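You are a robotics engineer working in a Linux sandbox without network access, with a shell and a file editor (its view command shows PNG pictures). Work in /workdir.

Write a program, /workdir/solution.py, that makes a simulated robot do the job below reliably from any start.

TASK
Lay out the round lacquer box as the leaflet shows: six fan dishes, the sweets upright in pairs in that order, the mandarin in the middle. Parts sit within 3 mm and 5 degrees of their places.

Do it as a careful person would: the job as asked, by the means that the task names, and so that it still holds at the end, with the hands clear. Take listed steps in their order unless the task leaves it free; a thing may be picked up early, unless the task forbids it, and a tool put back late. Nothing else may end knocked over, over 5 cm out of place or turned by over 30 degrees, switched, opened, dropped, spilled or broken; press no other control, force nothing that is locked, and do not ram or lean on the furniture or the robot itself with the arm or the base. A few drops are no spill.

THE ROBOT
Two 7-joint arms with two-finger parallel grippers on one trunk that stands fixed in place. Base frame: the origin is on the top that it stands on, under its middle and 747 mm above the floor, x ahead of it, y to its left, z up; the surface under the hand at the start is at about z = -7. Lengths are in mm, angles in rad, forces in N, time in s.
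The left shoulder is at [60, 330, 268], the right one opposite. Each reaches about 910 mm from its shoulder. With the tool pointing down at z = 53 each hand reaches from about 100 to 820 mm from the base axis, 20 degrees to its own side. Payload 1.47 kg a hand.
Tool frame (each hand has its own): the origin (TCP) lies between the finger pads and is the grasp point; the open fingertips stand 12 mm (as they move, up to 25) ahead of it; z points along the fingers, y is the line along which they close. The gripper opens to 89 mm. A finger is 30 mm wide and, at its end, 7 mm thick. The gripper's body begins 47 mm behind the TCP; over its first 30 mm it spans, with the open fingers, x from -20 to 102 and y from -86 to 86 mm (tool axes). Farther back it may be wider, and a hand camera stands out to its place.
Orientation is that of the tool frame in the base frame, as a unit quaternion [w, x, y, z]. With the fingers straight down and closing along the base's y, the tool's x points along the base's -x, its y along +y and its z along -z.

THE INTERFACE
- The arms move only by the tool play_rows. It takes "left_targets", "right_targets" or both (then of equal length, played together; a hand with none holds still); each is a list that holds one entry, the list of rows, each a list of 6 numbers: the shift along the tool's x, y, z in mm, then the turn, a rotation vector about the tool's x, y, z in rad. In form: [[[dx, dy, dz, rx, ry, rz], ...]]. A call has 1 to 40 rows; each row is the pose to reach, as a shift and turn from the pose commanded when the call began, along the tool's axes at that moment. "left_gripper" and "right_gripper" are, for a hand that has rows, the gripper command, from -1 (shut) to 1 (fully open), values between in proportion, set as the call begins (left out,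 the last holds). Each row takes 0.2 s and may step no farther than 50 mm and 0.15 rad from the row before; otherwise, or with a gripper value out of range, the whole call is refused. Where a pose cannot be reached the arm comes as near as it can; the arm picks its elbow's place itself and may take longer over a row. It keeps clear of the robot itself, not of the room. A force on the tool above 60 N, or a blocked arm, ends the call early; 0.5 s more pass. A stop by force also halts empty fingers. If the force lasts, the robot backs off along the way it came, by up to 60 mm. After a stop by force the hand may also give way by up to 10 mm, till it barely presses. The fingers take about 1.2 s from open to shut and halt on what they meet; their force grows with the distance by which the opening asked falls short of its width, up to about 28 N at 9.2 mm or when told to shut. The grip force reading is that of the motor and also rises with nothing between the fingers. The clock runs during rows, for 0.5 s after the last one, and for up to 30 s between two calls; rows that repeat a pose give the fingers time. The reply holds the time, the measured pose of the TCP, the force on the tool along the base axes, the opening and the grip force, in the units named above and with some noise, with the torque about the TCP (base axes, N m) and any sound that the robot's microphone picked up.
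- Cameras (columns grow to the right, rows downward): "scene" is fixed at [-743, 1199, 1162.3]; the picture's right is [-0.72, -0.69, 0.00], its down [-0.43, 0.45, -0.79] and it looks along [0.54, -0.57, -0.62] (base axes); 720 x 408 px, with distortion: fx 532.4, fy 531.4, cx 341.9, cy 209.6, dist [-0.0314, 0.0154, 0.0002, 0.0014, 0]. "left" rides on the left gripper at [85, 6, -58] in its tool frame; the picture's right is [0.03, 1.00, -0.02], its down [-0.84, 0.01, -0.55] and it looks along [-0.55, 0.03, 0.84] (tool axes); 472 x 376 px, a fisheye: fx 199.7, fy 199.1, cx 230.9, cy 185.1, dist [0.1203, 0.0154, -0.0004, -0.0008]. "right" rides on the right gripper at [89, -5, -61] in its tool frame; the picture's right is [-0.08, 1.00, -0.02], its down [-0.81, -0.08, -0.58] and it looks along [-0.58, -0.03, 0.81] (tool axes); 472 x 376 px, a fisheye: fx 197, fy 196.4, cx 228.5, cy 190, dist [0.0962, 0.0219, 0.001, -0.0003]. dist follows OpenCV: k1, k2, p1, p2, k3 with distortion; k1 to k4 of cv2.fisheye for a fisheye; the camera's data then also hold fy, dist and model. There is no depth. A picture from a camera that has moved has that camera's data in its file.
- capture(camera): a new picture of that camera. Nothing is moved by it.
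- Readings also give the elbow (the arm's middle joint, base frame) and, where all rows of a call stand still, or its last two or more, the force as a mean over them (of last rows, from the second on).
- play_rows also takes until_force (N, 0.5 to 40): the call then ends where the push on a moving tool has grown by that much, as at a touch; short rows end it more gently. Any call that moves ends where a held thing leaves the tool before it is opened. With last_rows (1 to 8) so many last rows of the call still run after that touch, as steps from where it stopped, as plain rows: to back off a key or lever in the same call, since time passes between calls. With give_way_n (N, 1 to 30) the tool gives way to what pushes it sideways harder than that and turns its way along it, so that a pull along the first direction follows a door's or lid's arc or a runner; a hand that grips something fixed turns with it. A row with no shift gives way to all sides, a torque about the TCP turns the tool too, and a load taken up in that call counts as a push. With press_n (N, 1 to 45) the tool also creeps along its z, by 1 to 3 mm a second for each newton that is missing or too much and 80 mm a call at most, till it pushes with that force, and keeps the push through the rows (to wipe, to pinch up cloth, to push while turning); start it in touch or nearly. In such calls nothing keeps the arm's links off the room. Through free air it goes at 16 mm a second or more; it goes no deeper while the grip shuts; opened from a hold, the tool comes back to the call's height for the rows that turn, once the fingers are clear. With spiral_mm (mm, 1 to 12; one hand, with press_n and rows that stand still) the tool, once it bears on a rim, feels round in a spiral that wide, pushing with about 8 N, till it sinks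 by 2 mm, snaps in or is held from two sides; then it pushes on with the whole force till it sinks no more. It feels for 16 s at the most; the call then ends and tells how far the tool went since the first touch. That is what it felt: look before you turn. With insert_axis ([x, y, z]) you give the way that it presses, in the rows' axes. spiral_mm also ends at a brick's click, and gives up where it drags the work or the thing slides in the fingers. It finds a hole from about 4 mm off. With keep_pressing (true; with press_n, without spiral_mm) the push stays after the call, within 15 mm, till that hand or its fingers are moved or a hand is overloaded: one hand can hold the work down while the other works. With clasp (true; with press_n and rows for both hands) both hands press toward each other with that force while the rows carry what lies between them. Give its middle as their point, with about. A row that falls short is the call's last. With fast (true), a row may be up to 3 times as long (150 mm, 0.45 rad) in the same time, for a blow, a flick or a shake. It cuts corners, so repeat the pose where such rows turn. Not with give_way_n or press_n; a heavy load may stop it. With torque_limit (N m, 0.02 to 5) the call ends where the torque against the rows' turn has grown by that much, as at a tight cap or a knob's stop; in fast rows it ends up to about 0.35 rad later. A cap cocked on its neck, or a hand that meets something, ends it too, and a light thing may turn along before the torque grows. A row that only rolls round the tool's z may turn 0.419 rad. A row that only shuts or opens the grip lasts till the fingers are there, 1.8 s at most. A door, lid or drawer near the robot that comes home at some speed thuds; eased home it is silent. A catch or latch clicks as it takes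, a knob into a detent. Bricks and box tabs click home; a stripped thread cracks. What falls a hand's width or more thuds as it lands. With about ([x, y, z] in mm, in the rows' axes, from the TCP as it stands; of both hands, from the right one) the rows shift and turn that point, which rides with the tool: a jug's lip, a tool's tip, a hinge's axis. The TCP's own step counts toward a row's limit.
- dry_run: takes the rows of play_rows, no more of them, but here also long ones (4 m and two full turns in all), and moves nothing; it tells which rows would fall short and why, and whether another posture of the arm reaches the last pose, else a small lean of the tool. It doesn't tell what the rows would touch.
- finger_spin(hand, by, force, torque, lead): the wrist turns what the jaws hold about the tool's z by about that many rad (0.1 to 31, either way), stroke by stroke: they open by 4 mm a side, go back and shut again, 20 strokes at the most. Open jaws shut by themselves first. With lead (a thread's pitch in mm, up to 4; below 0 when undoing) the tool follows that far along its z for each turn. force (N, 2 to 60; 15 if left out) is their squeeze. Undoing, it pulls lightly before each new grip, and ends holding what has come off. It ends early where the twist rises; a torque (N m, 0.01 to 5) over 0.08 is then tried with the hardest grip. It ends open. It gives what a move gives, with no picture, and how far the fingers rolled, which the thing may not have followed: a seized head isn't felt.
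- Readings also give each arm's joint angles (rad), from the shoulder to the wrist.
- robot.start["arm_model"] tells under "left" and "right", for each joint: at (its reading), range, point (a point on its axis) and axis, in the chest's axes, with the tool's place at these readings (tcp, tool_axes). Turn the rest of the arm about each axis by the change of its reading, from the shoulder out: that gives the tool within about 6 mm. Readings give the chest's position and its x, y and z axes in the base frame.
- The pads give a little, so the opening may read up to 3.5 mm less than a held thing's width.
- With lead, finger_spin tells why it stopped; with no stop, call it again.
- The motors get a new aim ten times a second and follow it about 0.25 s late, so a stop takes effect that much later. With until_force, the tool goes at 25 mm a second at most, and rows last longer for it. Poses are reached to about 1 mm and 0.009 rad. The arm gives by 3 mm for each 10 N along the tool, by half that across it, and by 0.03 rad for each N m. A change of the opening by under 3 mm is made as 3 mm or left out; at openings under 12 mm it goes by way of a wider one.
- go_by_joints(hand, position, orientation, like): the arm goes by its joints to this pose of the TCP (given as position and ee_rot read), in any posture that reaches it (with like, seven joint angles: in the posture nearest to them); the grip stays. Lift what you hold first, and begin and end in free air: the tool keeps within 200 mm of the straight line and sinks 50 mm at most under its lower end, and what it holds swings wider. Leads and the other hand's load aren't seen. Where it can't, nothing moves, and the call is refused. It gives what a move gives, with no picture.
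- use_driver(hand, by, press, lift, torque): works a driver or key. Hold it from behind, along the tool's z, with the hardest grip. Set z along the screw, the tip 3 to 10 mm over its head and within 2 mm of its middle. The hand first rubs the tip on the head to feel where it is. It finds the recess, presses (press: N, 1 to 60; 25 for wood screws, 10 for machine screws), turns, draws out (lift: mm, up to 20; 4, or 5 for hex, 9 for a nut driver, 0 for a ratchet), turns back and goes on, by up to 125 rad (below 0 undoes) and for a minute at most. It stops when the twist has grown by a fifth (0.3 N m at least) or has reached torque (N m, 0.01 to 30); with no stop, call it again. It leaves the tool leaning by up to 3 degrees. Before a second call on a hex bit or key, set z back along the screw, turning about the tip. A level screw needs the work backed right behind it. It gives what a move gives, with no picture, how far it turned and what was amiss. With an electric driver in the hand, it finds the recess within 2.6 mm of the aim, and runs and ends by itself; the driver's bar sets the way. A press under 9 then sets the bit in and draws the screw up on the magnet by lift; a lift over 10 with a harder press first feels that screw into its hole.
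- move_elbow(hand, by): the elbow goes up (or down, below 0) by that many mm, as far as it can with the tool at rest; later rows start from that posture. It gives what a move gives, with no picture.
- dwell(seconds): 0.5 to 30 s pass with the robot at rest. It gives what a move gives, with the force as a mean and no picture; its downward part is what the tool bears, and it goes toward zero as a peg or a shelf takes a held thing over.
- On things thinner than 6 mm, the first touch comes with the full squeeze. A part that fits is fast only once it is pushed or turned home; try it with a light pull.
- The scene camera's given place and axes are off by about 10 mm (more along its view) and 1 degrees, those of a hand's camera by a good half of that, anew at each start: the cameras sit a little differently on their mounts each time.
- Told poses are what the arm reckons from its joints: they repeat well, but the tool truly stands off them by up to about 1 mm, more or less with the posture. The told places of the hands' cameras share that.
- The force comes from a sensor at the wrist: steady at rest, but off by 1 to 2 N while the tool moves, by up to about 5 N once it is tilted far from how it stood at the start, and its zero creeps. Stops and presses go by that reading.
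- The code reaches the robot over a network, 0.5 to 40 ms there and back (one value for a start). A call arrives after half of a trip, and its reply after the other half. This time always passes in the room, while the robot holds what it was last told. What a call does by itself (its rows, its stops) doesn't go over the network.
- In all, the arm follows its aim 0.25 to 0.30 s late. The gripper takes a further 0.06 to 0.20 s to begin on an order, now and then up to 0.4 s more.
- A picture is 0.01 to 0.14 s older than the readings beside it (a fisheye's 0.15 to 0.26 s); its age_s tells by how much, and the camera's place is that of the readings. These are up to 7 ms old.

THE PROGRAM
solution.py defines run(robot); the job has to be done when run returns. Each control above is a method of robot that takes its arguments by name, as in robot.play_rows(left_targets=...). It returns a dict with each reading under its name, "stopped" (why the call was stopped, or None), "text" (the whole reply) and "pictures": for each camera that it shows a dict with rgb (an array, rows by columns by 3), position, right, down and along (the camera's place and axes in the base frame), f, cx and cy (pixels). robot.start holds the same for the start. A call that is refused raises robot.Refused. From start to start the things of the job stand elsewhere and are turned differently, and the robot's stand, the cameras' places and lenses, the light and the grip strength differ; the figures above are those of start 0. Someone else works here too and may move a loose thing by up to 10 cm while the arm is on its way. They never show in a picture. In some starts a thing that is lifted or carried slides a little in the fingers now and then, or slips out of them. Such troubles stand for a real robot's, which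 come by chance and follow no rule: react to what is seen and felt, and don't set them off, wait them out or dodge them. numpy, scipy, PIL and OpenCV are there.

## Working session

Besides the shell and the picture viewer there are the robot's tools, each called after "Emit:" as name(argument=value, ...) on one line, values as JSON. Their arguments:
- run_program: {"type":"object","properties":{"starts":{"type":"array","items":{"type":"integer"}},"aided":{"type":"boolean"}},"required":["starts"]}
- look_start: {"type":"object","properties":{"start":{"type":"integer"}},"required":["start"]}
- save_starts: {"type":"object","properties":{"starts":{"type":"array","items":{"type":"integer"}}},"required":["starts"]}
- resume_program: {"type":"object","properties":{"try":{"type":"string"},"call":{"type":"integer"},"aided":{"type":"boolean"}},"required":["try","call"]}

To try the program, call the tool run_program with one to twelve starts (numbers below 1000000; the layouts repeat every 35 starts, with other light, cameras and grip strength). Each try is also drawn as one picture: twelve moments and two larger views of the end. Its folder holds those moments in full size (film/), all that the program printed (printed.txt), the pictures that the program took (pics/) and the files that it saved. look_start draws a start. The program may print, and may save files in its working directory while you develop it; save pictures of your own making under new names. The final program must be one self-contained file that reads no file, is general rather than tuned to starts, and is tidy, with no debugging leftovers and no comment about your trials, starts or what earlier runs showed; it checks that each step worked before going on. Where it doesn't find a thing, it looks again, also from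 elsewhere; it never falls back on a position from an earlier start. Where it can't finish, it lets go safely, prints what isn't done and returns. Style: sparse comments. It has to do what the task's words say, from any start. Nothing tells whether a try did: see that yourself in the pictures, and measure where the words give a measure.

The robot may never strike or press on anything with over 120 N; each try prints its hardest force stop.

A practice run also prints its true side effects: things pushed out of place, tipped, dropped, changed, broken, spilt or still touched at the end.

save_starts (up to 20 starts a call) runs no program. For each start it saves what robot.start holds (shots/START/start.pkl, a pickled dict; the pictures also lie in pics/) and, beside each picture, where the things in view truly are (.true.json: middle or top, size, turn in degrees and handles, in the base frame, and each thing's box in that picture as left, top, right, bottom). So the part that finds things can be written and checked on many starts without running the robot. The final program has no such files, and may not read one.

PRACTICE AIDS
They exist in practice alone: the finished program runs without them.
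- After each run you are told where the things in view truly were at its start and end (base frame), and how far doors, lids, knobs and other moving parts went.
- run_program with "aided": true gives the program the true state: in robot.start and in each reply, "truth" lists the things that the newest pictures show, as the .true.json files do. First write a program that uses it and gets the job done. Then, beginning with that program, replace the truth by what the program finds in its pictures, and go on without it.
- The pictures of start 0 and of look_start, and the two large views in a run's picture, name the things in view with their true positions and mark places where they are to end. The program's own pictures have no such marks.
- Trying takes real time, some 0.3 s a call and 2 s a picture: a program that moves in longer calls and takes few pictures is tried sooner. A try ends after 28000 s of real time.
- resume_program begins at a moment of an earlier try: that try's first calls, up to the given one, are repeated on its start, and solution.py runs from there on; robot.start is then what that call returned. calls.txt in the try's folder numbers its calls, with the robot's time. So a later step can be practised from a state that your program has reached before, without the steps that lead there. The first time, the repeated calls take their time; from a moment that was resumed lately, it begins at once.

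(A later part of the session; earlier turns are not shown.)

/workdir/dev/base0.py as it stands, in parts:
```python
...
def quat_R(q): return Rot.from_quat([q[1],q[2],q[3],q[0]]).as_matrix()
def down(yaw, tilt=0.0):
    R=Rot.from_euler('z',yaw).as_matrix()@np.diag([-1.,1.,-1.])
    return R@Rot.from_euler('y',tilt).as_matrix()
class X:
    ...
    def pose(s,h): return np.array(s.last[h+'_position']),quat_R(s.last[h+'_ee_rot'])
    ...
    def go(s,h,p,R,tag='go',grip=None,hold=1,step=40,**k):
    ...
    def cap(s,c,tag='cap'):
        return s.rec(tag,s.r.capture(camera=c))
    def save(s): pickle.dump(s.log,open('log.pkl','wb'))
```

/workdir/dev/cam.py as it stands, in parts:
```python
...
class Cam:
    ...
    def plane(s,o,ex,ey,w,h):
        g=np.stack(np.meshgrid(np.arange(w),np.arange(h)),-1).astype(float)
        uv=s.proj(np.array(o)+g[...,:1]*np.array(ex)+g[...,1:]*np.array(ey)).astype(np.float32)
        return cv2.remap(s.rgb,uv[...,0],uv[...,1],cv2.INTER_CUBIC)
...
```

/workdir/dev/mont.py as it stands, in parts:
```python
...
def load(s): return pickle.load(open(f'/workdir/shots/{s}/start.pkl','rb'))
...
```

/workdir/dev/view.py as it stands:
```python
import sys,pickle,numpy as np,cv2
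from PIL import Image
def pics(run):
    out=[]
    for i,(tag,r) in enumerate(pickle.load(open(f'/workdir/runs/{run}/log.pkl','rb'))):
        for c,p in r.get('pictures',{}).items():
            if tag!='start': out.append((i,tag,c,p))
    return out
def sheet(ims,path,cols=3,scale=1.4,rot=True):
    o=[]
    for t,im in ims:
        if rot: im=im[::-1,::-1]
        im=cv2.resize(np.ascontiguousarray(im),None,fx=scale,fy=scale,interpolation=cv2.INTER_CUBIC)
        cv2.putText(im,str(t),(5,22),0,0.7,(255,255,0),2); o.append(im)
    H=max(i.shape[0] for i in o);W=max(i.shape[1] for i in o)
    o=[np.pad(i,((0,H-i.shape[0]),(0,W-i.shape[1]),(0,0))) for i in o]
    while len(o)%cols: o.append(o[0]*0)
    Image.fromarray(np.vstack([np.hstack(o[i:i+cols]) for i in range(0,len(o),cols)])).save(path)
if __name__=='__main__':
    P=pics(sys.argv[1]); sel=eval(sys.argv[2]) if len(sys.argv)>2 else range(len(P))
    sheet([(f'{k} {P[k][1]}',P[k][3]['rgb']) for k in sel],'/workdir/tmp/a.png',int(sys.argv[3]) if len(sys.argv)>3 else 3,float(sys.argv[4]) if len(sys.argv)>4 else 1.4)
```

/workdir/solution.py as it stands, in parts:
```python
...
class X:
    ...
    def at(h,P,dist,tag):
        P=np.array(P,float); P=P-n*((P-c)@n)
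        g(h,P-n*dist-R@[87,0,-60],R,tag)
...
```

Emit:
run_program(starts=[0], aided=true)

```text
start 0: the program ran to its end; ended at 21 s after 29 calls; force stops 0; side effects: none; picture: runs/006_start0/film.png
truly, at the start (base frame, mm): round lacquer box middle [345.0, 169.0, 4.0], turned -86.0 degrees; fan dish middle [201.0, 371.0, 5.0], turned 47.0 degrees; fan dish middle [167.0, 509.0, 5.0], turned -104.0 degrees; fan dish middle [321.0, 399.0, 5.0], turned -73.0 degrees; fan dish middle [307.0, 550.0, 5.0], turned -100.0 degrees; fan dish middle [436.0, 427.0, 5.0], turned -96.0 degrees; fan dish middle [550.0, 570.0, 5.0], turned -18.0 degrees; sesame ball middle [300.0, -17.0, 12.0], turned -140.0 degrees; green tea ball middle [146.0, -31.0, 12.0], turned 80.0 degrees; green tea ball middle [192.0, -21.0, 12.0], turned -65.0 degrees; cocoa cookie middle [132.0, -139.0, 7.0], turned -103.0 degrees; cocoa cookie middle [251.0, -41.0, 7.0], turned 94.0 degrees; rose coconut ball middle [293.0, -165.0, 12.0], turned 4.0 degrees; rose coconut ball middle [325.0, -93.0, 12.0], turned -21.0 degrees; almond cookie middle [244.0, -151.0, 7.0], turned -132.0 degrees; almond cookie middle [220.0, -108.0, 7.0], turned -129.0 degrees
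truly, at the end (base frame, mm): round lacquer box middle [345.0, 169.0, 4.0], turned -86.0 degrees; fan dish middle [201.0, 371.0, 5.0], turned 47.0 degrees; fan dish middle [167.0, 509.0, 5.0], turned -104.0 degrees; fan dish middle [321.0, 399.0, 5.0], turned -73.0 degrees; fan dish middle [307.0, 550.0, 5.0], turned -100.0 degrees; fan dish middle [436.0, 427.0, 5.0], turned -96.0 degrees; fan dish middle [550.0, 570.0, 5.0], turned -18.0 degrees; sesame ball middle [300.0, -17.0, 12.0], turned -140.0 degrees; green tea ball middle [146.0, -31.0, 12.0], turned 80.0 degrees; green tea ball middle [192.0, -21.0, 12.0], turned -65.0 degrees; cocoa cookie middle [132.0, -139.0, 7.0], turned -103.0 degrees; cocoa cookie middle [251.0, -41.0, 7.0], turned 94.0 degrees; rose coconut ball middle [293.0, -165.0, 12.0], turned 4.0 degrees; almond cookie middle [244.0, -151.0, 7.0], turned -132.0 degrees; almond cookie middle [220.0, -108.0, 7.0], turned -129.0 degrees; taro swirl puff middle [190.0, -166.0, 12.0], turned 61.0 degrees
go left err [-0.6 -0.1 -0.4] [-0.002  0.     0.002] None [] J [-1.11 -0.4   0.56  2.22  0.22  1.27  2.48] F [0.0, -0.2, -0.1] w 88.7 0.1 t 1.4 0.7
go right err [ 0.1 -0.4 -0.7] [ 0.    -0.002  0.002] None [] J [ 0.58 -0.02  0.19  1.91  0.    1.25 -2.38] F [0.0, 0.0, 0.1] w 88.7 0.0 t 2.5 0.6
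go right err [-0.4 -0.1  0. ] [ 0.001  0.007 -0.005] None [] J [ 0.61  0.06  0.39  2.26 -1.56  0.78 -1.01] F [0.0, -1.0, 0.4] w 88.7 0.2 t 5.0 1.3
fa right err [ 1.6 -0.2  0.2] [-0.002 -0.005  0.002] None [] J [ 0.59  0.42  0.32  1.99 -1.79  0.78 -0.92] F [0.2, -1.1, 0.4] w 88.7 0.0 t 6.3 0.9
fa right err [-0.7  0.4  0.6] [ 0.    -0.003  0.001] None [] J [ 0.58  0.52  0.3   1.9  -1.85  0.77 -0.9 ] F [0.1, -0.9, 0.6] w 88.7 0.1 t 7.5 0.6
fa right err [-0.5 -0.3  0.1] [ 0.002 -0.003  0.002] None [] J [ 0.58  0.53  0.3   1.9  -1.85  0.78 -0.89] F [0.2, -1.1, 0.4] w 88.7 0.0 t 8.4 0.5
fa right err [-0.   0.2  0. ] [-0.005  0.004 -0.006] None [] J [ 0.58  0.52  0.3   1.93 -1.86  0.78 -0.88] F [0.1, -0.9, 0.3] w 88.7 0.0 t 9.3 0.5
fa right err [0.3 0.2 0.4] [ 0.    -0.002  0.001] None [] J [ 0.6   0.56  0.3   1.89 -1.86  0.79 -0.88] F [-0.1, -1.2, 0.3] w 88.7 0.0 t 10.3 0.5
persp right err [-0.5 -0.5  0.4] [ 0.006  0.004 -0.   ] None [] J [ 0.78  0.87  0.36  1.38 -1.65  0.95 -1.15] F [0.1, -1.0, 0.4] w 88.7 0.2 t 11.9 0.8
persp right err [ 0.6 -0.2 -0.4] [-0.    -0.    -0.001] None [] J [ 0.8   0.89  0.36  1.36 -1.65  0.96 -1.15] F [0.2, -1.1, 0.2] w 88.7 0.1 t 12.9 0.5
s7 right err [-0.4  0.5  0.3] [ 0.    -0.     0.001] None [] J [ 0.7   0.69  0.37  1.52 -1.6   0.9  -1.21] F [0.0, -0.9, 0.6] w 88.7 0.1 t 14.1 0.6
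s8 right err [ 0.4 -0.8  0.3] [-0.    -0.    -0.001] None [] J [ 0.54  0.42  0.3   1.92 -1.75  0.71 -1.03] F [0.2, -0.8, 0.5] w 88.7 0.0 t 15.8 0.8
s4 right err [0.6 0.8 0.5] [-0.    -0.    -0.001] None [] J [ 0.5   0.4   0.3   1.79 -1.59  0.66 -1.25] F [0.0, -1.0, 0.5] w 88.7 0.1 t 16.9 0.6
s3 right err [-0.7  0.3 -0.8] [-0.002  0.004  0.005] None [] J [ 0.65  0.63  0.35  1.46 -1.5   0.84 -1.38] F [0.0, -0.8, 0.4] w 88.7 0.1 t 18.3 0.7
s2 right err [-0.1 -0.5  0.5] [-0.001 -0.005  0.   ] None [] J [ 0.82  0.92  0.36  0.99 -1.44  0.99 -1.54] F [0.3, -0.9, 0.7] w 88.7 0.0 t 19.8 0.7
s6 right err [-0.2  0.1 -0.6] [0.002 0.004 0.002] None [] J [ 0.82  0.9   0.37  1.16 -1.52  0.99 -1.37] F [0.1, -0.9, 0.4] w 88.7 0.0 t 20.9 0.6
```

```bash
cd /workdir; cat > tmp/t.py <<'E'
import sys; sys.path.insert(0,'dev')
from cam import *; from view import *
P=pics('006_start0'); C=[Cam(p[3]) for p in P]
n=np.array([0.8629,0.0609,-0.5017]); c=np.array([572.15,214.4,94.56])
ey=np.cross([0,0,1.],n); ey/=np.linalg.norm(ey); ex=np.cross(ey,n)
def pl(P): P=np.array(P,float); return P-n*((P-c)@n)
ims=[]
for k,Q in [(1,[549,92,42]),(3,[549,92,42]),(5,[549,245,42]),(7,[549,200,100]),(8,[549,80,100]),(10,[549,180,180])]:
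    s=0.2
    ims.append((k,C[k].plane(pl(Q)+ey*s*320-ex*s*320,-ey*s,ex*s,640,640)))
sheet(ims,'tmp/a.png',3,1,False)
E
python3 tmp/t.py
```

```text
(no output)
```

View /workdir/tmp/a.png

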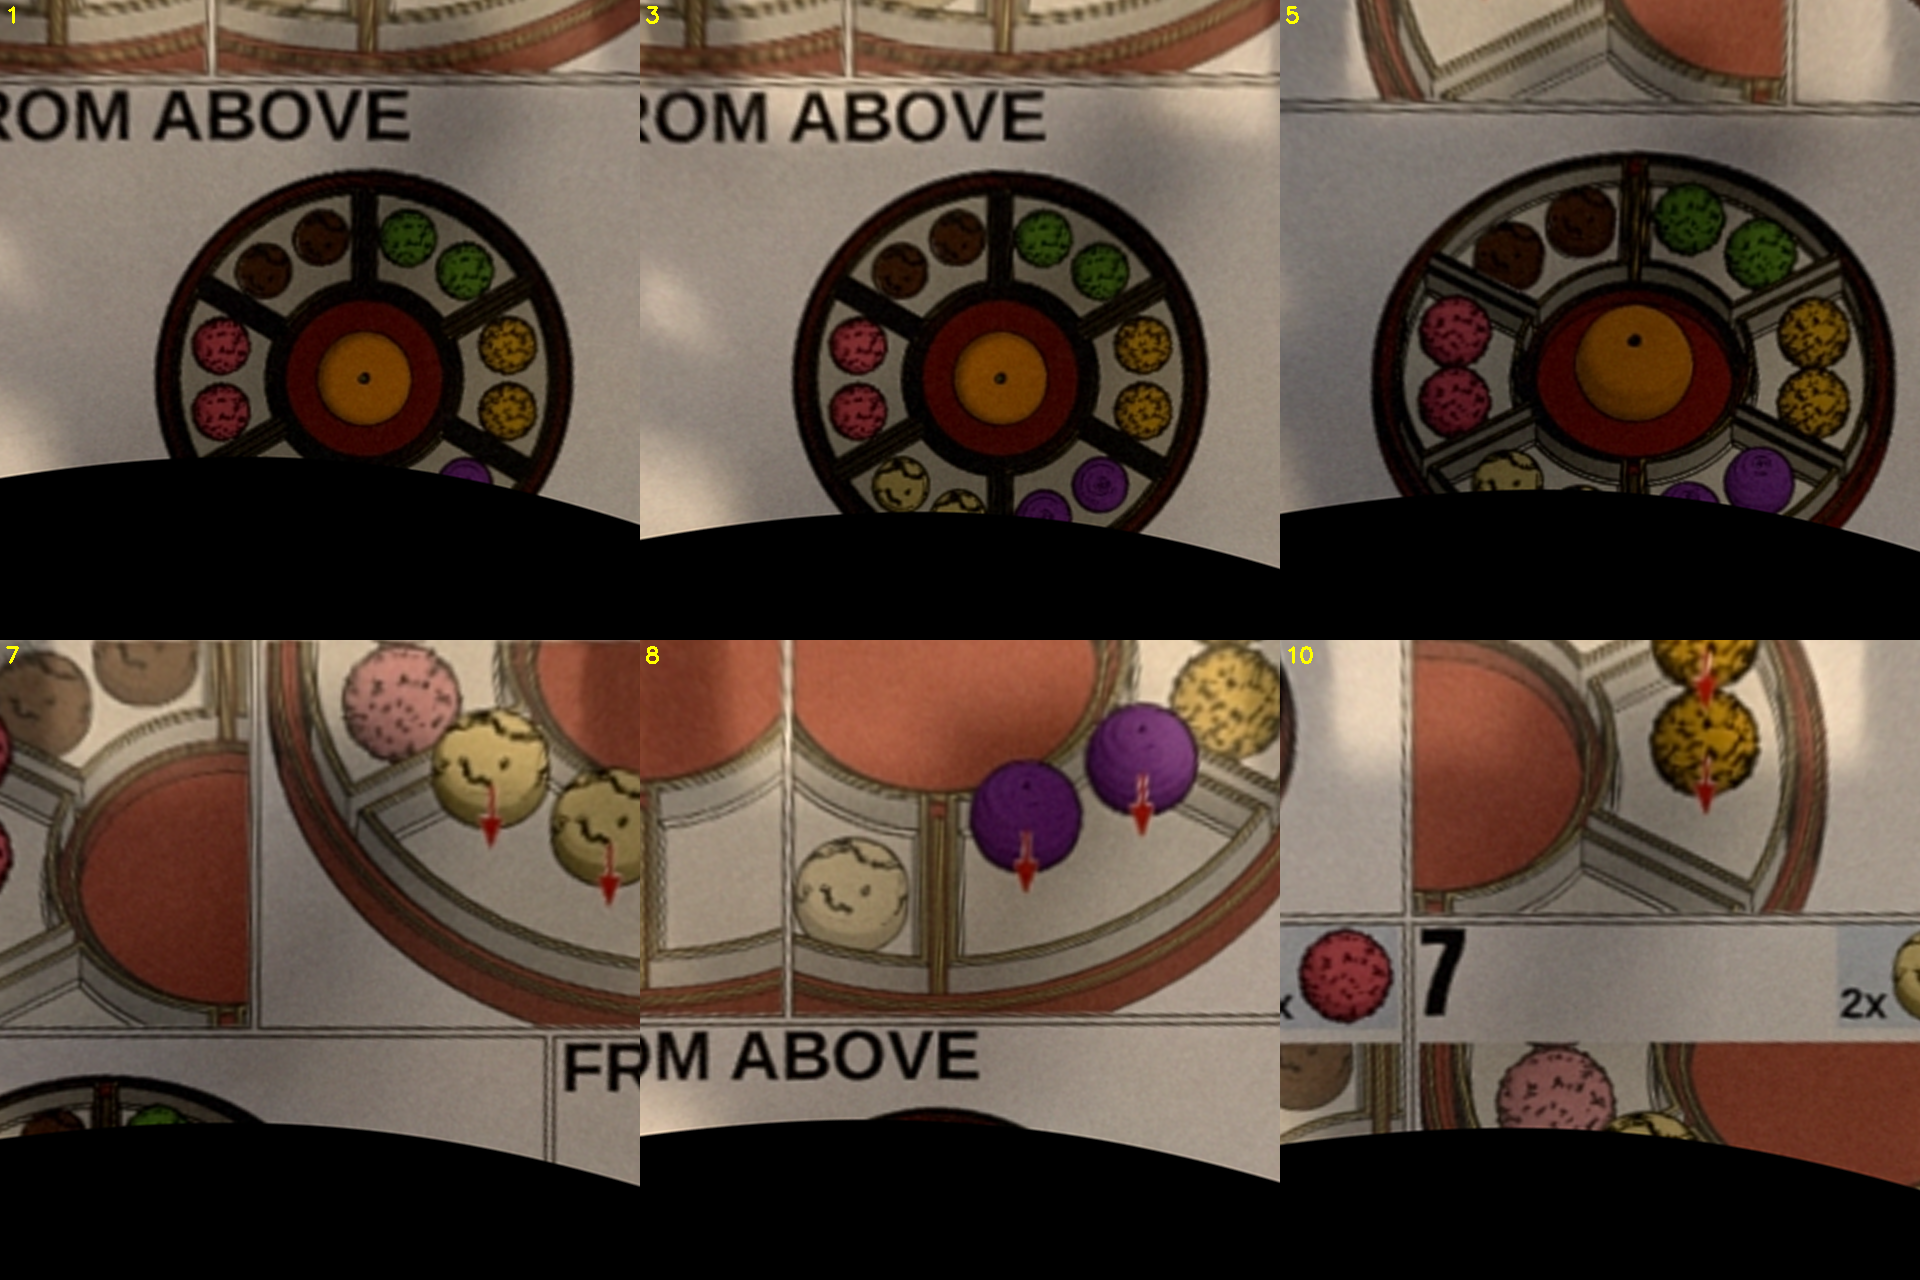

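```bash
cd /workdir; cat > tmp/t.py <<'E'
import sys; sys.path.insert(0,'dev')
from cam import *; from view import *
from scipy.ndimage import map_coordinates
from scipy.optimize import least_squares
P=pics('006_start0'); C=[Cam(p[3]) for p in P]
n=np.array([0.8629,0.0609,-0.5017]); c=np.array([572.15,214.4,94.56])
ey=np.cross([0,0,1.],n); ey/=np.linalg.norm(ey); ex=np.cross(ey,n)
def pl(P): P=np.array(P,float); return P-n*((P-c)@n)
ims=[]
for k in (0,3,4):
    s=0.1
    im=C[k].plane(pl([549,92,42])+ey*(s*480-9)-ex*(s*480-11.5),-ey*s,ex*s,960,960)
    f=cv2.GaussianBlur(im.astype(float),(0,0),2)
    g=f.sum(2)
    # outer edge
    a=np.linspace(0,2*np.pi,180,endpoint=False); r=np.arange(380,450,0.5); pts=[]
    for t in a:
        v=map_coordinates(g,[480+r*np.sin(t),480+r*np.cos(t)],order=1); d=np.gradient(v)
        if v[-1]>150: i=d.argmax(); pts.append([480+r[i]*np.cos(t),480+r[i]*np.sin(t)])
    pts=np.array(pts,np.float32); e=cv2.fitEllipse(pts); print(k,'outer',e)
    cen=np.array(e[0]); Rr=np.mean(e[1])/4*2/2*1
    Rr=np.mean(e[1])/2
    out=[]
    for j in range(6):
        for sg in(-1,1):
            t=np.radians(60*j+13*sg); q=cen+Rr*85/120*np.array([np.cos(t),-np.sin(t)])
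            for it in range(3):
                r=np.arange(44,68,0.5); pp=[]
                for u in np.linspace(0,2*np.pi,60,endpoint=False):
                    v=map_coordinates(f.min(2) if j!=4 else g,[q[1]+r*np.sin(u),q[0]+r*np.cos(u)],order=1); i=np.gradient(v).argmax()
                    pp.append(q+r[i]*np.array([np.cos(u),np.sin(u)]))
                pp=np.array(pp); x=least_squares(lambda x:np.linalg.norm(pp-x[:2],axis=1)-x[2],[*q,56],loss='cauchy').x; q=x[:2]
            d=(q-cen)*[1,-1]/Rr*120
            out.append((np.hypot(*d),(np.degrees(np.arctan2(d[1],d[0]))-60*j+180)%360-180,x[2]/Rr*120))
            cv2.circle(im,tuple(np.round(q).astype(int).tolist()),int(x[2]),(0,255,255),1)
    out=np.array(out); print(np.round(out.T,1)); print('r',np.median(out[:,0]),'half',np.median(out[1::2,1]-out[0::2,1])/2)
    ims.append((k,np.clip(255*(im/160.)**0.6,0,255).astype(np.uint8)))
sheet(ims[1:],'tmp/a.png',2,1,False)
E
python3 tmp/t.py
```

```text
0 outer ((484.90966796875, 516.2651977539062), (776.4613037109375, 911.5380859375), 172.2365264892578)
[[ 87.4  80.   81.3  81.6  81.4  80.7  78.9  88.7  85.   85.   85.   82.8]
 [-10.   15.  -11.8  13.1 -13.7  11.3 -14.8  11.5 -13.   13.  -13.   15.4]
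 [ 17.   16.1  16.1  16.   15.4  15.3  16.   16.1  12.5  12.5  12.5  12.7]]
r 82.21026306758442 half 12.74883262880774
3 outer ((469.98309326171875, 481.31842041015625), (830.5885009765625, 835.3634033203125), 37.079071044921875)
[[ 84.3  84.4  84.4  84.4  84.7  84.7  84.1  84.2  84.1  80.2  83.1  84.2]
 [-12.7  13.2 -13.   12.9 -12.9  12.9 -12.9  13.1 -13.   12.1 -12.1  13.2]
 [ 17.1  17.2  17.1  17.1  16.6  16.6  17.1  17.1  17.   13.3  15.4  16.1]]
r 84.28046225564822 half 12.924697867506964
4 outer ((498.44903564453125, 470.111572265625), (834.7667236328125, 839.0751953125), 40.06221008300781)
[[ 84.4  84.5  84.6  84.5  84.6  84.6  84.2  84.2  84.1  83.9  84.   83.9]
 [-12.7  13.1 -13.   12.8 -12.9  12.8 -12.9  13.  -13.   13.  -12.8  13. ]
 [ 17.2  17.2  17.1  17.1  16.6  16.4  17.   17.   16.9  16.7  16.2  16.4]]
r 84.31926683701755 half 12.902373022864275
```

View /workdir/tmp/a.png

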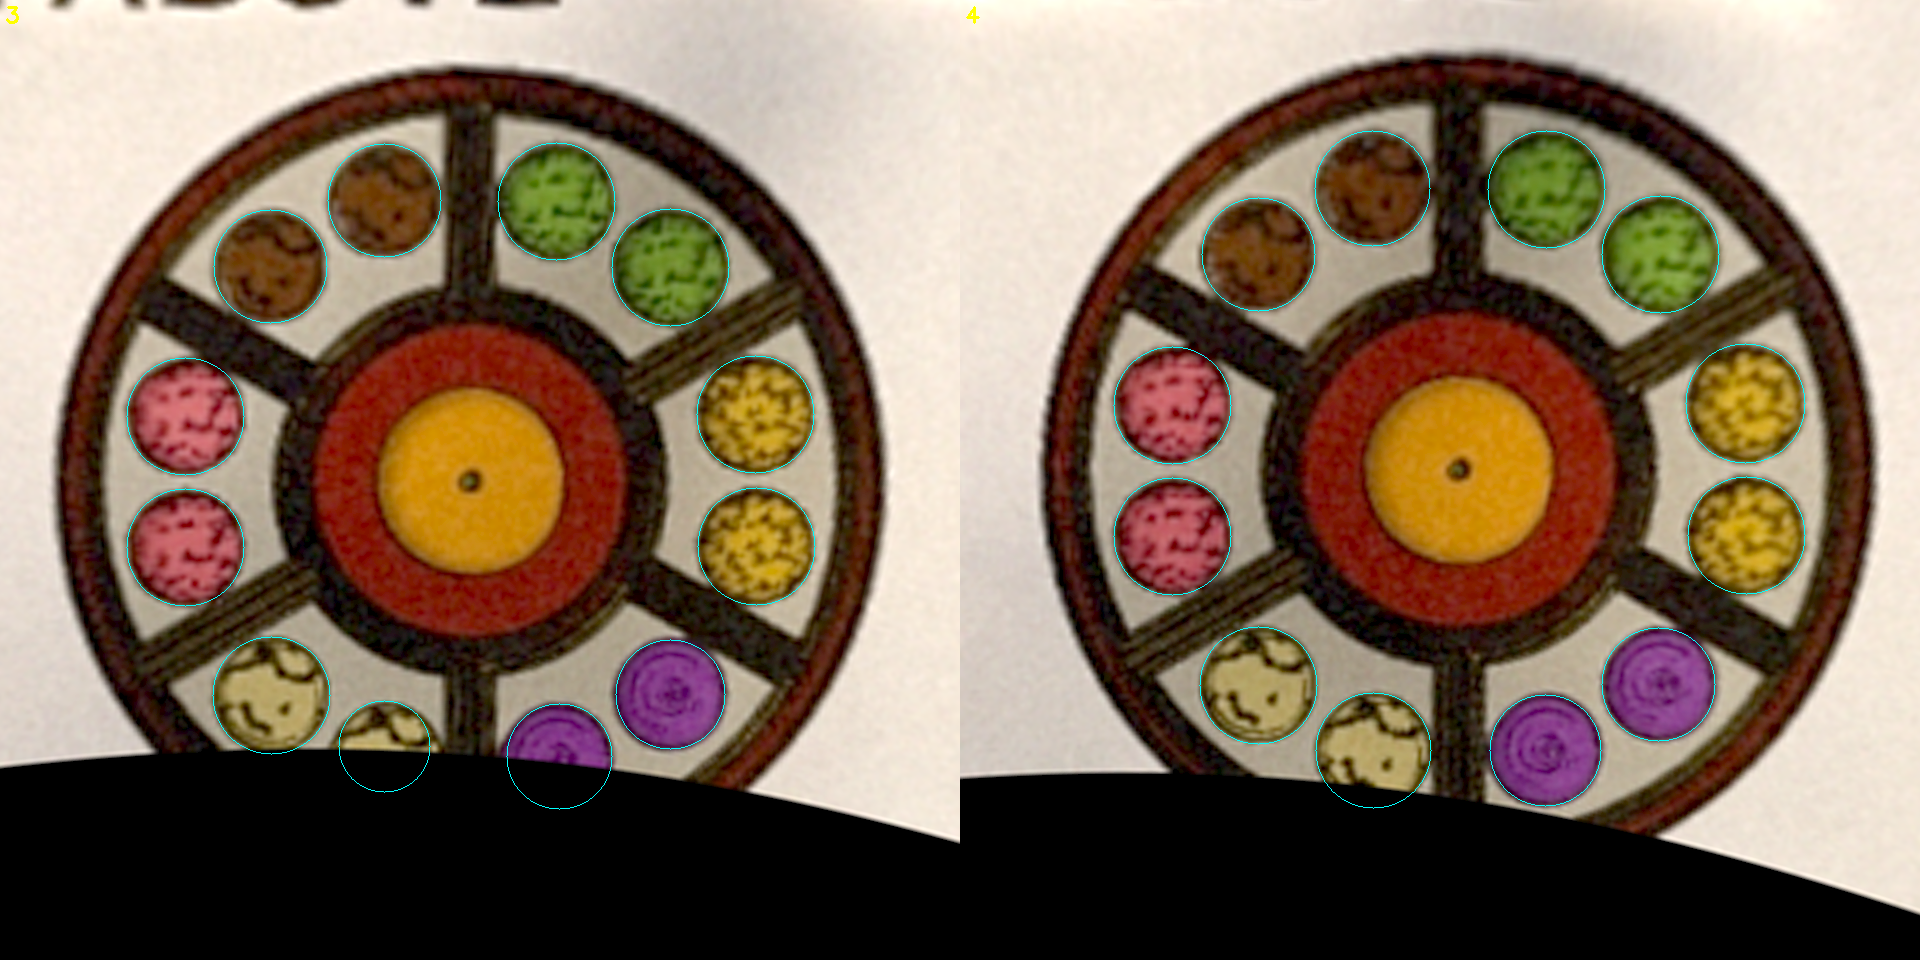

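```bash
cd /workdir; cat dev/base0.py > solution.py; cat >> solution.py <<'E'
def run(robot):
    x=X(robot)
    def g(h,p,R,tag,**k):
        x.go(h,p,R,tag,**k); x.cap(h,tag)
    # right camera looks toward +y at the left fingers
    x.go('left',[330,330,250],down(0))
    x.go('right',[330,0,250],down(0))
    R=down(np.pi/2,-0.55)
    x.go('left',[330,250,200],down(0),grip=-0.3)
    cam=np.array([330,100,200.])
    x.go('right',cam-R@[89,-5,-61]-[0,60,0],R)
    def look(cam,R,tag): g('right',np.array(cam)-R@[89,-5,-61],R,tag)
    R=down(np.pi/2,-1.2)
    look([330,60,185],R,'far')
    look([330,115,175],R,'side')
    x.go('left',[330,260,200],down(0.8)); x.cap('right','45')
    x.go('left',[330,255,200],down(np.pi/2)); x.cap('right','front')
    x.go('left',[330,255,200],down(np.pi/2),grip=1,hold=6); x.cap('right','open')
    x.go('left',[330,255,200],down(np.pi/2),grip=-1,hold=8); x.cap('right','shut')
    x.go('left',[330,255,180],down(np.pi/2),grip=-0.3,hold=8); x.cap('right','low')
    x.save()
E
```

```text
(no output)
```

Emit:
run_program(starts=[0], aided=true)

```text
start 0: the program ran to its end; ended at 17 s after 18 calls; force stops 0; side effects: none; picture: runs/007_start0/film.png
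truly, at the start (base frame, mm): round lacquer box middle [345.0, 169.0, 4.0], turned -86.0 degrees; fan dish middle [201.0, 371.0, 5.0], turned 47.0 degrees; fan dish middle [167.0, 509.0, 5.0], turned -104.0 degrees; fan dish middle [321.0, 399.0, 5.0], turned -73.0 degrees; fan dish middle [307.0, 550.0, 5.0], turned -100.0 degrees; fan dish middle [436.0, 427.0, 5.0], turned -96.0 degrees; fan dish middle [550.0, 570.0, 5.0], turned -18.0 degrees; sesame ball middle [300.0, -17.0, 12.0], turned -140.0 degrees; green tea ball middle [146.0, -31.0, 12.0], turned 80.0 degrees; green tea ball middle [192.0, -21.0, 12.0], turned -65.0 degrees; cocoa cookie middle [132.0, -139.0, 7.0], turned -103.0 degrees; cocoa cookie middle [251.0, -41.0, 7.0], turned 94.0 degrees; rose coconut ball middle [293.0, -165.0, 12.0], turned 4.0 degrees; rose coconut ball middle [325.0, -93.0, 12.0], turned -21.0 degrees; almond cookie middle [244.0, -151.0, 7.0], turned -132.0 degrees; almond cookie middle [220.0, -108.0, 7.0], turned -129.0 degrees
truly, at the end (base frame, mm): round lacquer box middle [345.0, 169.0, 4.0], turned -86.0 degrees; fan dish middle [201.0, 371.0, 5.0], turned 47.0 degrees; fan dish middle [167.0, 509.0, 5.0], turned -104.0 degrees; fan dish middle [321.0, 399.0, 5.0], turned -73.0 degrees; fan dish middle [307.0, 550.0, 5.0], turned -100.0 degrees; fan dish middle [436.0, 427.0, 5.0], turned -96.0 degrees; fan dish middle [550.0, 570.0, 5.0], turned -18.0 degrees; sesame ball middle [300.0, -17.0, 12.0], turned -140.0 degrees; green tea ball middle [146.0, -31.0, 12.0], turned 80.0 degrees; green tea ball middle [192.0, -21.0, 12.0], turned -65.0 degrees; cocoa cookie middle [132.0, -139.0, 7.0], turned -103.0 degrees; taro swirl puff middle [165.0,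 -97.0, 12.0], turned -64.0 degrees; leaflet middle [610.0, 216.0, 128.0], turned -86.0 degrees; sweet pan middle [216.0, -92.0, 0.0], turned -93.0 degrees
go left err [-0.4  0.6 -0.4] [ 0.    -0.002  0.002] None [] J [-0.78 -0.91  0.58  2.57  0.46  1.41  2.67] F [0.1, -0.1, -0.1] w 88.7 0.1 t 1.8 0.9
go right err [ 0.2 -0.2 -0.3] [ 0.    -0.002  0.002] None [] J [ 0.63 -0.16  0.24  2.15  0.04  1.15 -2.29] F [0.0, 0.1, 0.1] w 88.7 0.0 t 3.3 0.8
go left err [-0.4 -1.  -0.1] [ 0.     0.    -0.002] None [] J [-0.66 -0.95  0.79  2.64  0.64  1.33  2.84] F [-0.1, -0.1, 0.0] w 31.6 0.0 t 4.6 0.7
go right err [ 0.5  0.4 -0. ] [-0.     0.001 -0.004] None [] J [ 2.69 -0.86 -1.58  2.2  -1.02  0.62 -3.06] F [0.3, -0.3, 0.4] w 88.7 0.0 t 8.2 1.8
far right err [-0.3 -0.  -0. ] [0.001 0.003 0.004] None [] J [ 2.56 -1.21 -1.67  2.26 -2.03  0.08 -2.44] F [0.5, 0.0, 1.0] w 88.7 0.2 t 10.1 1.2
side right err [ 0.1 -0.4 -0.5] [-0.001  0.001 -0.006] None [] J [ 2.75 -1.31 -1.68  2.12 -2.11  0.19 -2.39] F [0.9, -0.2, 0.6] w 88.7 0.0 t 11.5 0.7
go left err [ 0.6 -4.8  0.3] [ 0.003 -0.001 -0.362] None [] J [-0.93 -1.2   0.92  2.61  0.83  1.54  3.06] F [0.1, -0.2, -0.2] w 31.6 0.0 t 13.1 0.8
go left err [0.5 0.3 0.2] [ 0.003 -0.    -1.133] None [] J [-0.93 -1.2   0.92  2.62  0.83  1.54  3.06] F [0.1, -0.1, -0.2] w 31.6 0.1 t 13.8 0.4
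go left err [ 0.3  0.3 -0.2] [ 0.003 -0.    -1.135] None [] J [-0.93 -1.2   0.92  2.62  0.83  1.54  3.06] F [-1.1, 0.2, -1.0] w 88.7 0.0 t 15.1 0.7
go left err [0.1 0.2 0.2] [-0.    -0.003 -1.133] None [] J [-0.93 -1.2   0.91  2.62  0.83  1.54  3.06] F [0.1, -0.1, -0.1] w 48.4 2.1 t 15.8 0.5
go left err [ 0.2  0.2 20.2] [ 1.000e-03 -1.000e-03 -1.135e+00] None [] J [-0.93 -1.2   0.91  2.62  0.83  1.54  3.06] F [0.0, -0.1, -0.2] w 30.7 0.1 t 17.1 0.7
```

```bash
cd /workdir; python3 dev/view.py 007_start0 "range(0,6)" 3 1.4
```

```text
(no output)
```

View /workdir/tmp/a.png

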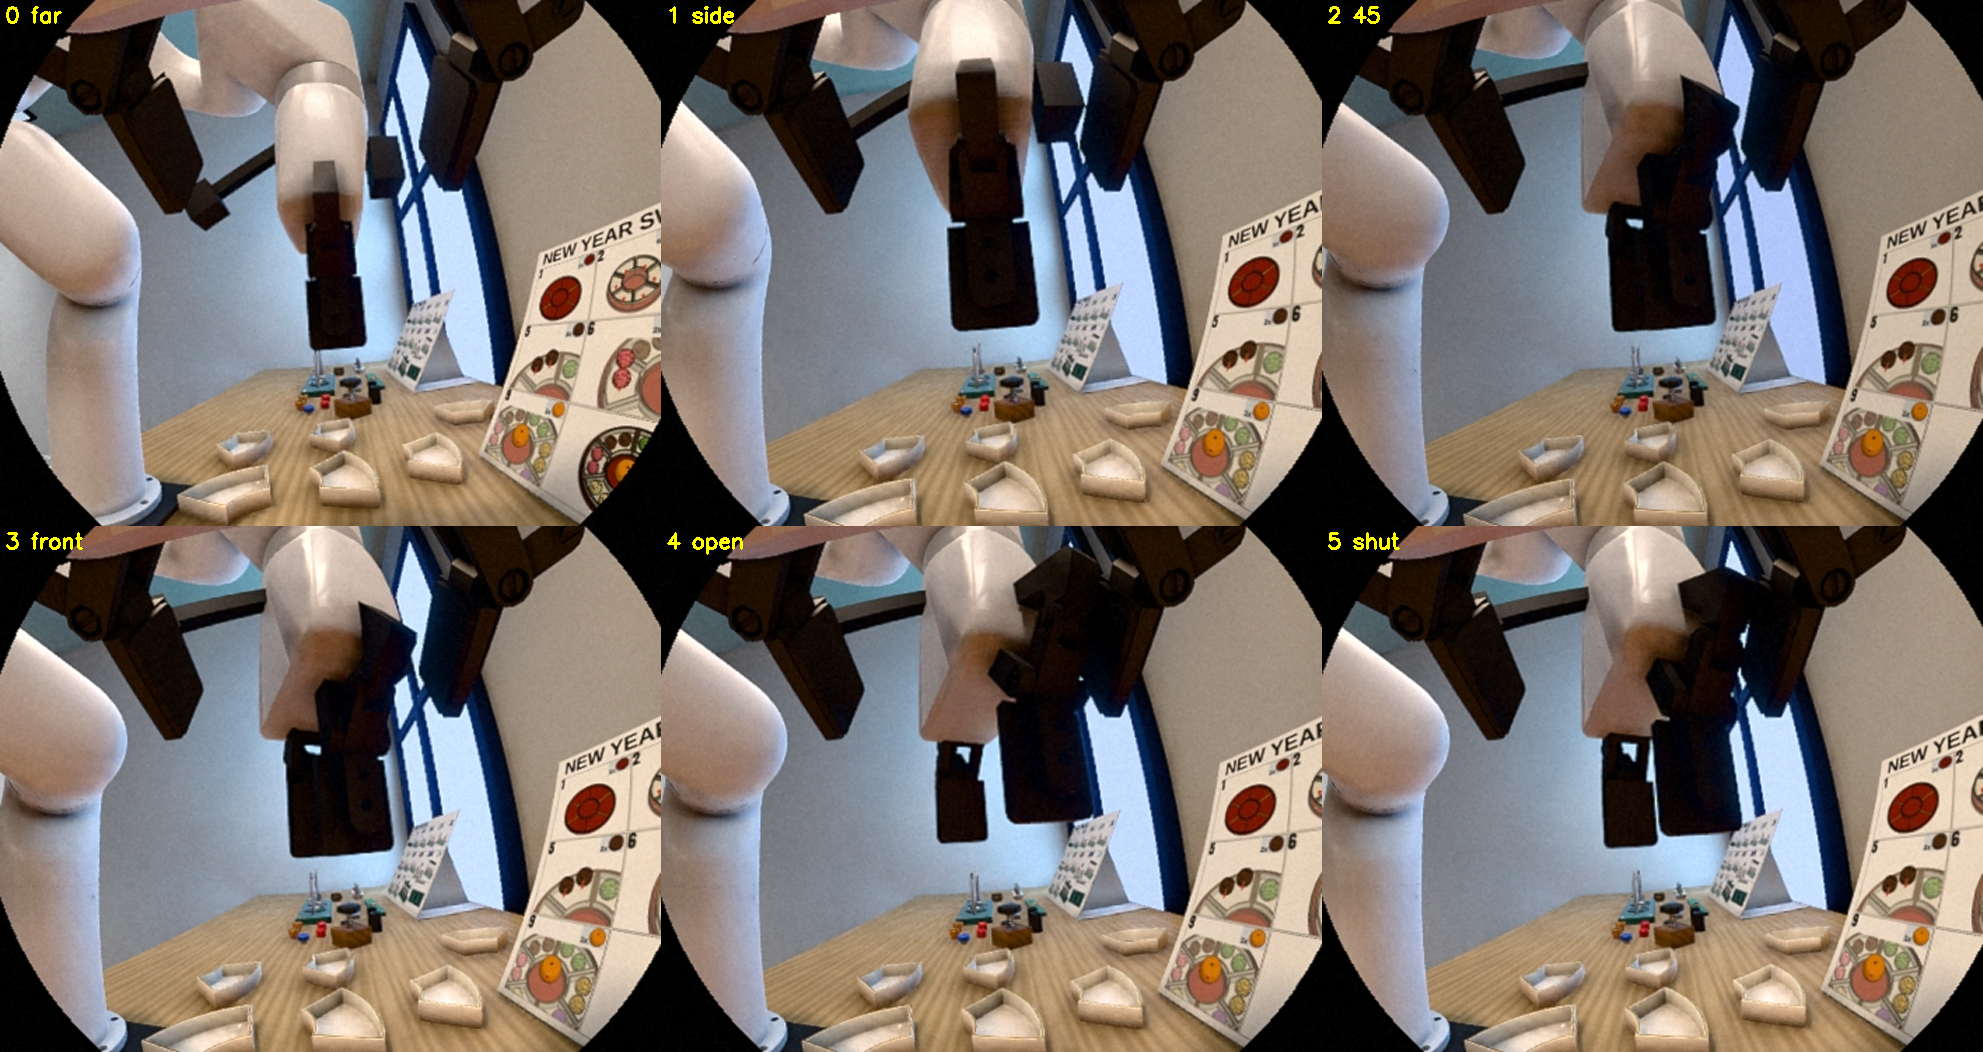

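```bash
cd /workdir; cat > dev/kin0.py <<'E'
import numpy as np
from scipy.spatial.transform import Rotation as Rot
class Kin:
    def __init__(s,start,h):
        m=start['arm_model'][h]; s.at=np.array(m['at']); s.rng=np.array(m['range'])
        o=np.array(start['chest position']); 
        s.pt=np.array(m['point'])+o; s.ax=np.array(m['axis']); s.ax/=np.linalg.norm(s.ax,axis=1)[:,None]
        s.tcp=np.array(m['tcp'])+o; s.R=np.array(m['tool_axes']).T
    def fk(s,q):
        R=np.eye(3);t=np.zeros(3);P=[];A=[]
        for i in range(7):
            P.append(R@s.pt[i]+t);A.append(R@s.ax[i])
            Q=Rot.from_rotvec(s.ax[i]*(q[i]-s.at[i])).as_matrix()
            t=t+R@(s.pt[i]-Q@s.pt[i]);R=R@Q
        return R@s.tcp+t,R@s.R,np.array(P),np.array(A)
    def ik(s,p,R,q,n=100):
        q=np.array(q,float)
        for _ in range(n):
            a,B,P,A=s.fk(q)
            e=np.r_[(p-a)/300,Rot.from_matrix(R@B.T).as_rotvec()]
            if np.linalg.norm(e)<1e-4: return q,True
            J=np.vstack([np.cross(A,a-P).T/300,A.T])
            d=J.T@np.linalg.solve(J@J.T+1e-4*np.eye(6),e)
            q=np.clip(q+d*min(1,0.3/abs(d).max()),s.rng[:,0],s.rng[:,1])
        return q,False
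E
cat > tmp/t.py <<'E'
import sys,pickle,json; sys.path.insert(0,'dev')
from kin0 import *; from base0 import down,quat_R
np.set_printoptions(precision=2,suppress=True,linewidth=200)
log=pickle.load(open('runs/005_start0/log.pkl','rb')); st=log[0][1]
K={h:Kin(st,h) for h in('left','right')}
for t,r in log[1:12]:
    if 'left_position' in r:
        a,B,P,A=K['left'].fk(r['left_joint angles']); print(a-r['left_position'],Rot.from_matrix(B@quat_R(r['left_ee_rot']).T).as_rotvec()*1000,P[3],r['left_elbow'])
for h in K:
    print(h); a,B,P,A=K[h].fk(np.zeros(7)); print(a,'\n',B,'\n',P,'\n',A)
k=K['right']; q=np.array([0,0,0,2,0,1,0.])
for d in (760,740,700,600,400,300,250,220,200,180,160,140,120):
    q,ok=k.ik(np.array([60+d,-330,20.]),down(np.pi),q); print(d,ok,q,k.fk(q)[2][3])
for s in range(35):
    th={}
    for c in ('scene','left','right'):
        for t in json.load(open(f'shots/{s}/pics/000_{c}.true.json'))['things']: th[(t['name'],tuple(t['centre']))]=t
    th=list(th.values())
    D=lambda t:(int(np.hypot(t['centre'][0]-60,t['centre'][1]-330)),int(np.hypot(t['centre'][0]-60,t['centre'][1]+330)))
    print(s,'box',[D(t) for t in th if 'box' in t['name']],'dish',[D(t) for t in th if 'dish' in t['name'] and (D(t)[0]<230 or D(t)[0]>700 or D(t)[1]<230)],'sw',[D(t) for t in th if t['size'][0]<40 and D(t)[1]<230])
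E
python3 tmp/t.py
```

```text
[-0.2  -0.2  -0.36] [-1.85  1.81 -0.48] [ 72.18 276.37 560.71] [71.9, 275.8, 560.9]
[-0.07 -0.19  0.2 ] [-0.89  0.07 -0.41] [-19.25 139.98 483.26] [-19.0, 139.9, 483.0]
[-0.23 -0.07 -0.11] [-0.8   1.96  0.29] [-16.25 113.76 458.16] [-16.0, 113.9, 457.9]
[ 0.34 -0.4   0.31] [ 0.8  -1.03 -0.08] [ 16.75 109.06 463.09] [16.9, 109.0, 463.2]
[ 0.03 -0.22 -0.06] [0.28 0.71 0.88] [-16.31 124.13 469.31] [-16.1, 124.0, 469.0]
[-0.05 -0.56  0.02] [-2.44  2.03 -0.2 ] [-12.93 120.24 466.53] [-13.0, 120.0, 466.1]
left
[ -40.88  329.67 1150.43] 
 [[-1. -0.  0.]
 [ 0. -1. -0.]
 [ 0. -0.  1.]] 
 [[  60.1   329.8   268.1 ]
 [  60.1   329.8   268.1 ]
 [  60.1   329.75  561.15]
 [ 112.56  329.81  561.13]
 [  35.1   329.79  903.66]
 [  35.1   329.79  903.66]
 [ -40.9   329.76 1000.63]] 
 [[ 0.  0. -1.]
 [ 0.  1.  0.]
 [ 0. -0. -1.]
 [ 0.  1. -0.]
 [-0.  0. -1.]
 [ 0.  1. -0.]
 [-0.  0. -1.]]
right
[ -40.84 -330.23 1150.49] 
 [[-1.  0. -0.]
 [-0. -1.  0.]
 [-0.  0.  1.]] 
 [[  60.1  -330.2   268.1 ]
 [  60.1  -330.2   268.1 ]
 [  60.13 -330.21  561.14]
 [ 112.57 -330.21  561.13]
 [  35.09 -330.19  903.66]
 [  35.09 -330.19  903.66]
 [ -40.89 -330.19 1000.69]] 
 [[ 0.  0.  1.]
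 [ 0.  1.  0.]
 [ 0. -0.  1.]
 [ 0.  1. -0.]
 [-0.  0.  1.]
 [-0.  1. -0.]
 [-0.  0.  1.]]
760 False [ 0.    1.42  0.    0.36 -0.    1.36  0.  ] [ 357.72 -330.11  261.35]
740 False [ 0.    1.42  0.    0.36 -0.    1.36  0.  ] [ 357.72 -330.11  261.5 ]
700 False [ 0.    1.72  0.   -0.05 -0.    1.63  0.  ] [ 341.75 -330.07  171.68]
600 False [ 0.    2.06  0.   -0.05 -0.    2.51  0.  ] [ 294.2  -330.04   84.2 ]
400 False [ 0.    2.06  0.   -0.05 -0.    2.91  0.  ] [ 294.2  -329.99   84.2 ]
300 False [ 0.    2.06 -0.   -0.05 -0.    3.06  0.  ] [ 294.2  -329.95   84.2 ]
250 False [ 0.    2.06 -0.   -0.05 -0.    3.11  0.  ] [ 294.2  -329.93   84.2 ]
220 False [ 0.    2.06 -0.   -0.05 -0.    3.11  0.  ] [ 294.2  -329.94   84.2 ]
200 False [ 0.    2.06 -0.   -0.05 -0.    3.11  0.  ] [ 294.2  -329.93   84.2 ]
180 False [ 0.    2.06 -0.   -0.05  0.    3.11  0.  ] [ 294.2  -329.85   84.2 ]
160 False [ 0.    2.06  0.   -0.05  0.    3.11  0.  ] [ 294.2  -329.52   84.2 ]
140 False [ 0.01  2.06  0.   -0.05  0.    3.11  0.01] [ 294.19 -328.14   84.2 ]
120 False [ 0.05  2.06  0.01 -0.05  0.02  3.11  0.07] [ 293.83 -317.     84.21]
0 box [(327, 574)] dish [(146, 715), (208, 845)] sw [(474, 204)]
1 box [(494, 316)] dish [(196, 487), (142, 686)] sw [(712, 191), (757, 127), (662, 172), (701, 115), (646, 124)]
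2 box [(458, 387)] dish [(211, 465), (153, 659)] sw [(701, 229), (647, 212), (615, 175), (742, 152), (705, 178)]
3 box [(665, 235)] dish [(481, 179)] sw []
4 box [(324, 597)] dish [(134, 542)] sw [(453, 216), (511, 218), (492, 194)]
5 box [(692, 268)] dish [] sw [(832, 192)]
6 box [(447, 380)] dish [(182, 623)] sw [(723, 197), (592, 184), (682, 185)]
7 box [(469, 424)] dish [(141, 528)] sw [(651, 140), (700, 182), (661, 201), (604, 213), (567, 192)]
8 box [(578, 325)] dish [(160, 604)] sw [(794, 223)]
9 box [(493, 406)] dish [(167, 698), (178, 587)] sw [(730, 208), (596, 136), (741, 173), (621, 186), (660, 136)]
10 box [(329, 506)] dish [(204, 728), (123, 778)] sw [(499, 182), (563, 183), (559, 131)]
11 box [(725, 237)] dish [] sw []
12 box [(546, 351)] dish [(224, 468)] sw [(830, 227)]
13 box [(690, 216)] dish [] sw []
14 box [(446, 396)] dish [(191, 493), (196, 690)] sw [(703, 203), (622, 197)]
15 box [(750, 204)] dish [(538, 229)] sw []
16 box [(432, 439)] dish [(176, 787)] sw []
17 box [(581, 284)] dish [(159, 516)] sw [(808, 190), (764, 191)]
18 box [(377, 366)] dish [(138, 554), (205, 773)] sw [(618, 168), (549, 215)]
19 box [(321, 495)] dish [(147, 514), (133, 764), (205, 707)] sw [(517, 221), (566, 162)]
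20 box [(409, 488)] dish [(156, 625), (144, 777)] sw [(562, 214)]
21 box [(674, 285)] dish [] sw [(866, 225)]
22 box [(431, 423)] dish [(188, 539), (156, 725)] sw []
23 box [(650, 256)] dish [] sw [(822, 172)]
24 box [(707, 201)] dish [(462, 205)] sw []
25 box [(485, 382)] dish [(207, 496), (132, 661)] sw [(645, 116), (705, 187), (614, 149)]
26 box [(682, 268)] dish [] sw [(833, 195), (762, 127)]
27 box [(377, 513)] dish [(154, 541), (192, 643)] sw []
28 box [(488, 296)] dish [(200, 594)] sw [(681, 223), (662, 164), (707, 191)]
29 box [(834, 280)] dish [(676, 103), (506, 218)] sw []
30 box [(784, 207)] dish [(565, 172)] sw []
31 box [(459, 409)] dish [(204, 561), (223, 765)] sw [(689, 198), (599, 167), (666, 110), (536, 218)]
32 box [(487, 377)] dish [(187, 496), (134, 644)] sw [(670, 205), (717, 186)]
33 box [(440, 389)] dish [(176, 597)] sw [(539, 160), (698, 218), (668, 178), (616, 102), (663, 124)]
34 box [(846, 313)] dish [(592, 140)] sw []
```

```bash
cd /workdir; cat dev/base0.py dev/kin0.py > solution.py; cat >> solution.py <<'E'
def run(robot):
    x=X(robot)
    def g(h,p,R,tag,**k):
        x.go(h,p,R,tag,**k); x.cap(h,tag)
    x.go('left',[330,330,250],down(0))
    x.go('right',[330,0,250],down(0))
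    R=down(np.pi/2,-0.55)
    x.go('left',[330,280,200],down(-np.pi/2),grip=-0.3)
    cam=np.array([330,100,200.])
    x.go('right',cam-R@[89,-5,-61]-[0,60,0],R)
    def look(cam,R,tag): g('right',np.array(cam)-R@[89,-5,-61],R,tag)
    R=down(np.pi/2,-0.9)
    look([330,140,200],R,'far')
    x.go('left',[330,255,215],down(-np.pi/2)); x.cap('right','front')
    x.go('left',[330,255,215],down(-np.pi/2),grip=-1,hold=8); x.cap('right','shut')
    x.go('left',[330,400,300],down(0),grip=1)
    x.go('right',[400,-100,300],down(0.3))
    x.go('right',[400,-330,300],down(-np.pi/2))
    x.go('right',[360,-330,200],down(-np.pi))
    p0,R0=x.pose('right')
    def row(p,R): return [float(v) for v in np.r_[R0.T@(np.array(p)-p0),Rot.from_matrix(R0.T@R).as_rotvec()]]
    for d in (240,220,200,180,160,140,120,100):
        for rho in (-180,-135,-90,-45,-15):
            R=down(np.radians(rho)); t=time.time()
            r=robot.dry_run(right_targets=[[row([360,-330,100],R),row([60+d,-330,100],R),row([60+d,-330,20],R)]])
            print(d,rho,r['text'],round(time.time()-t,1))
    x.save()
E
```

```text
(no output)
```

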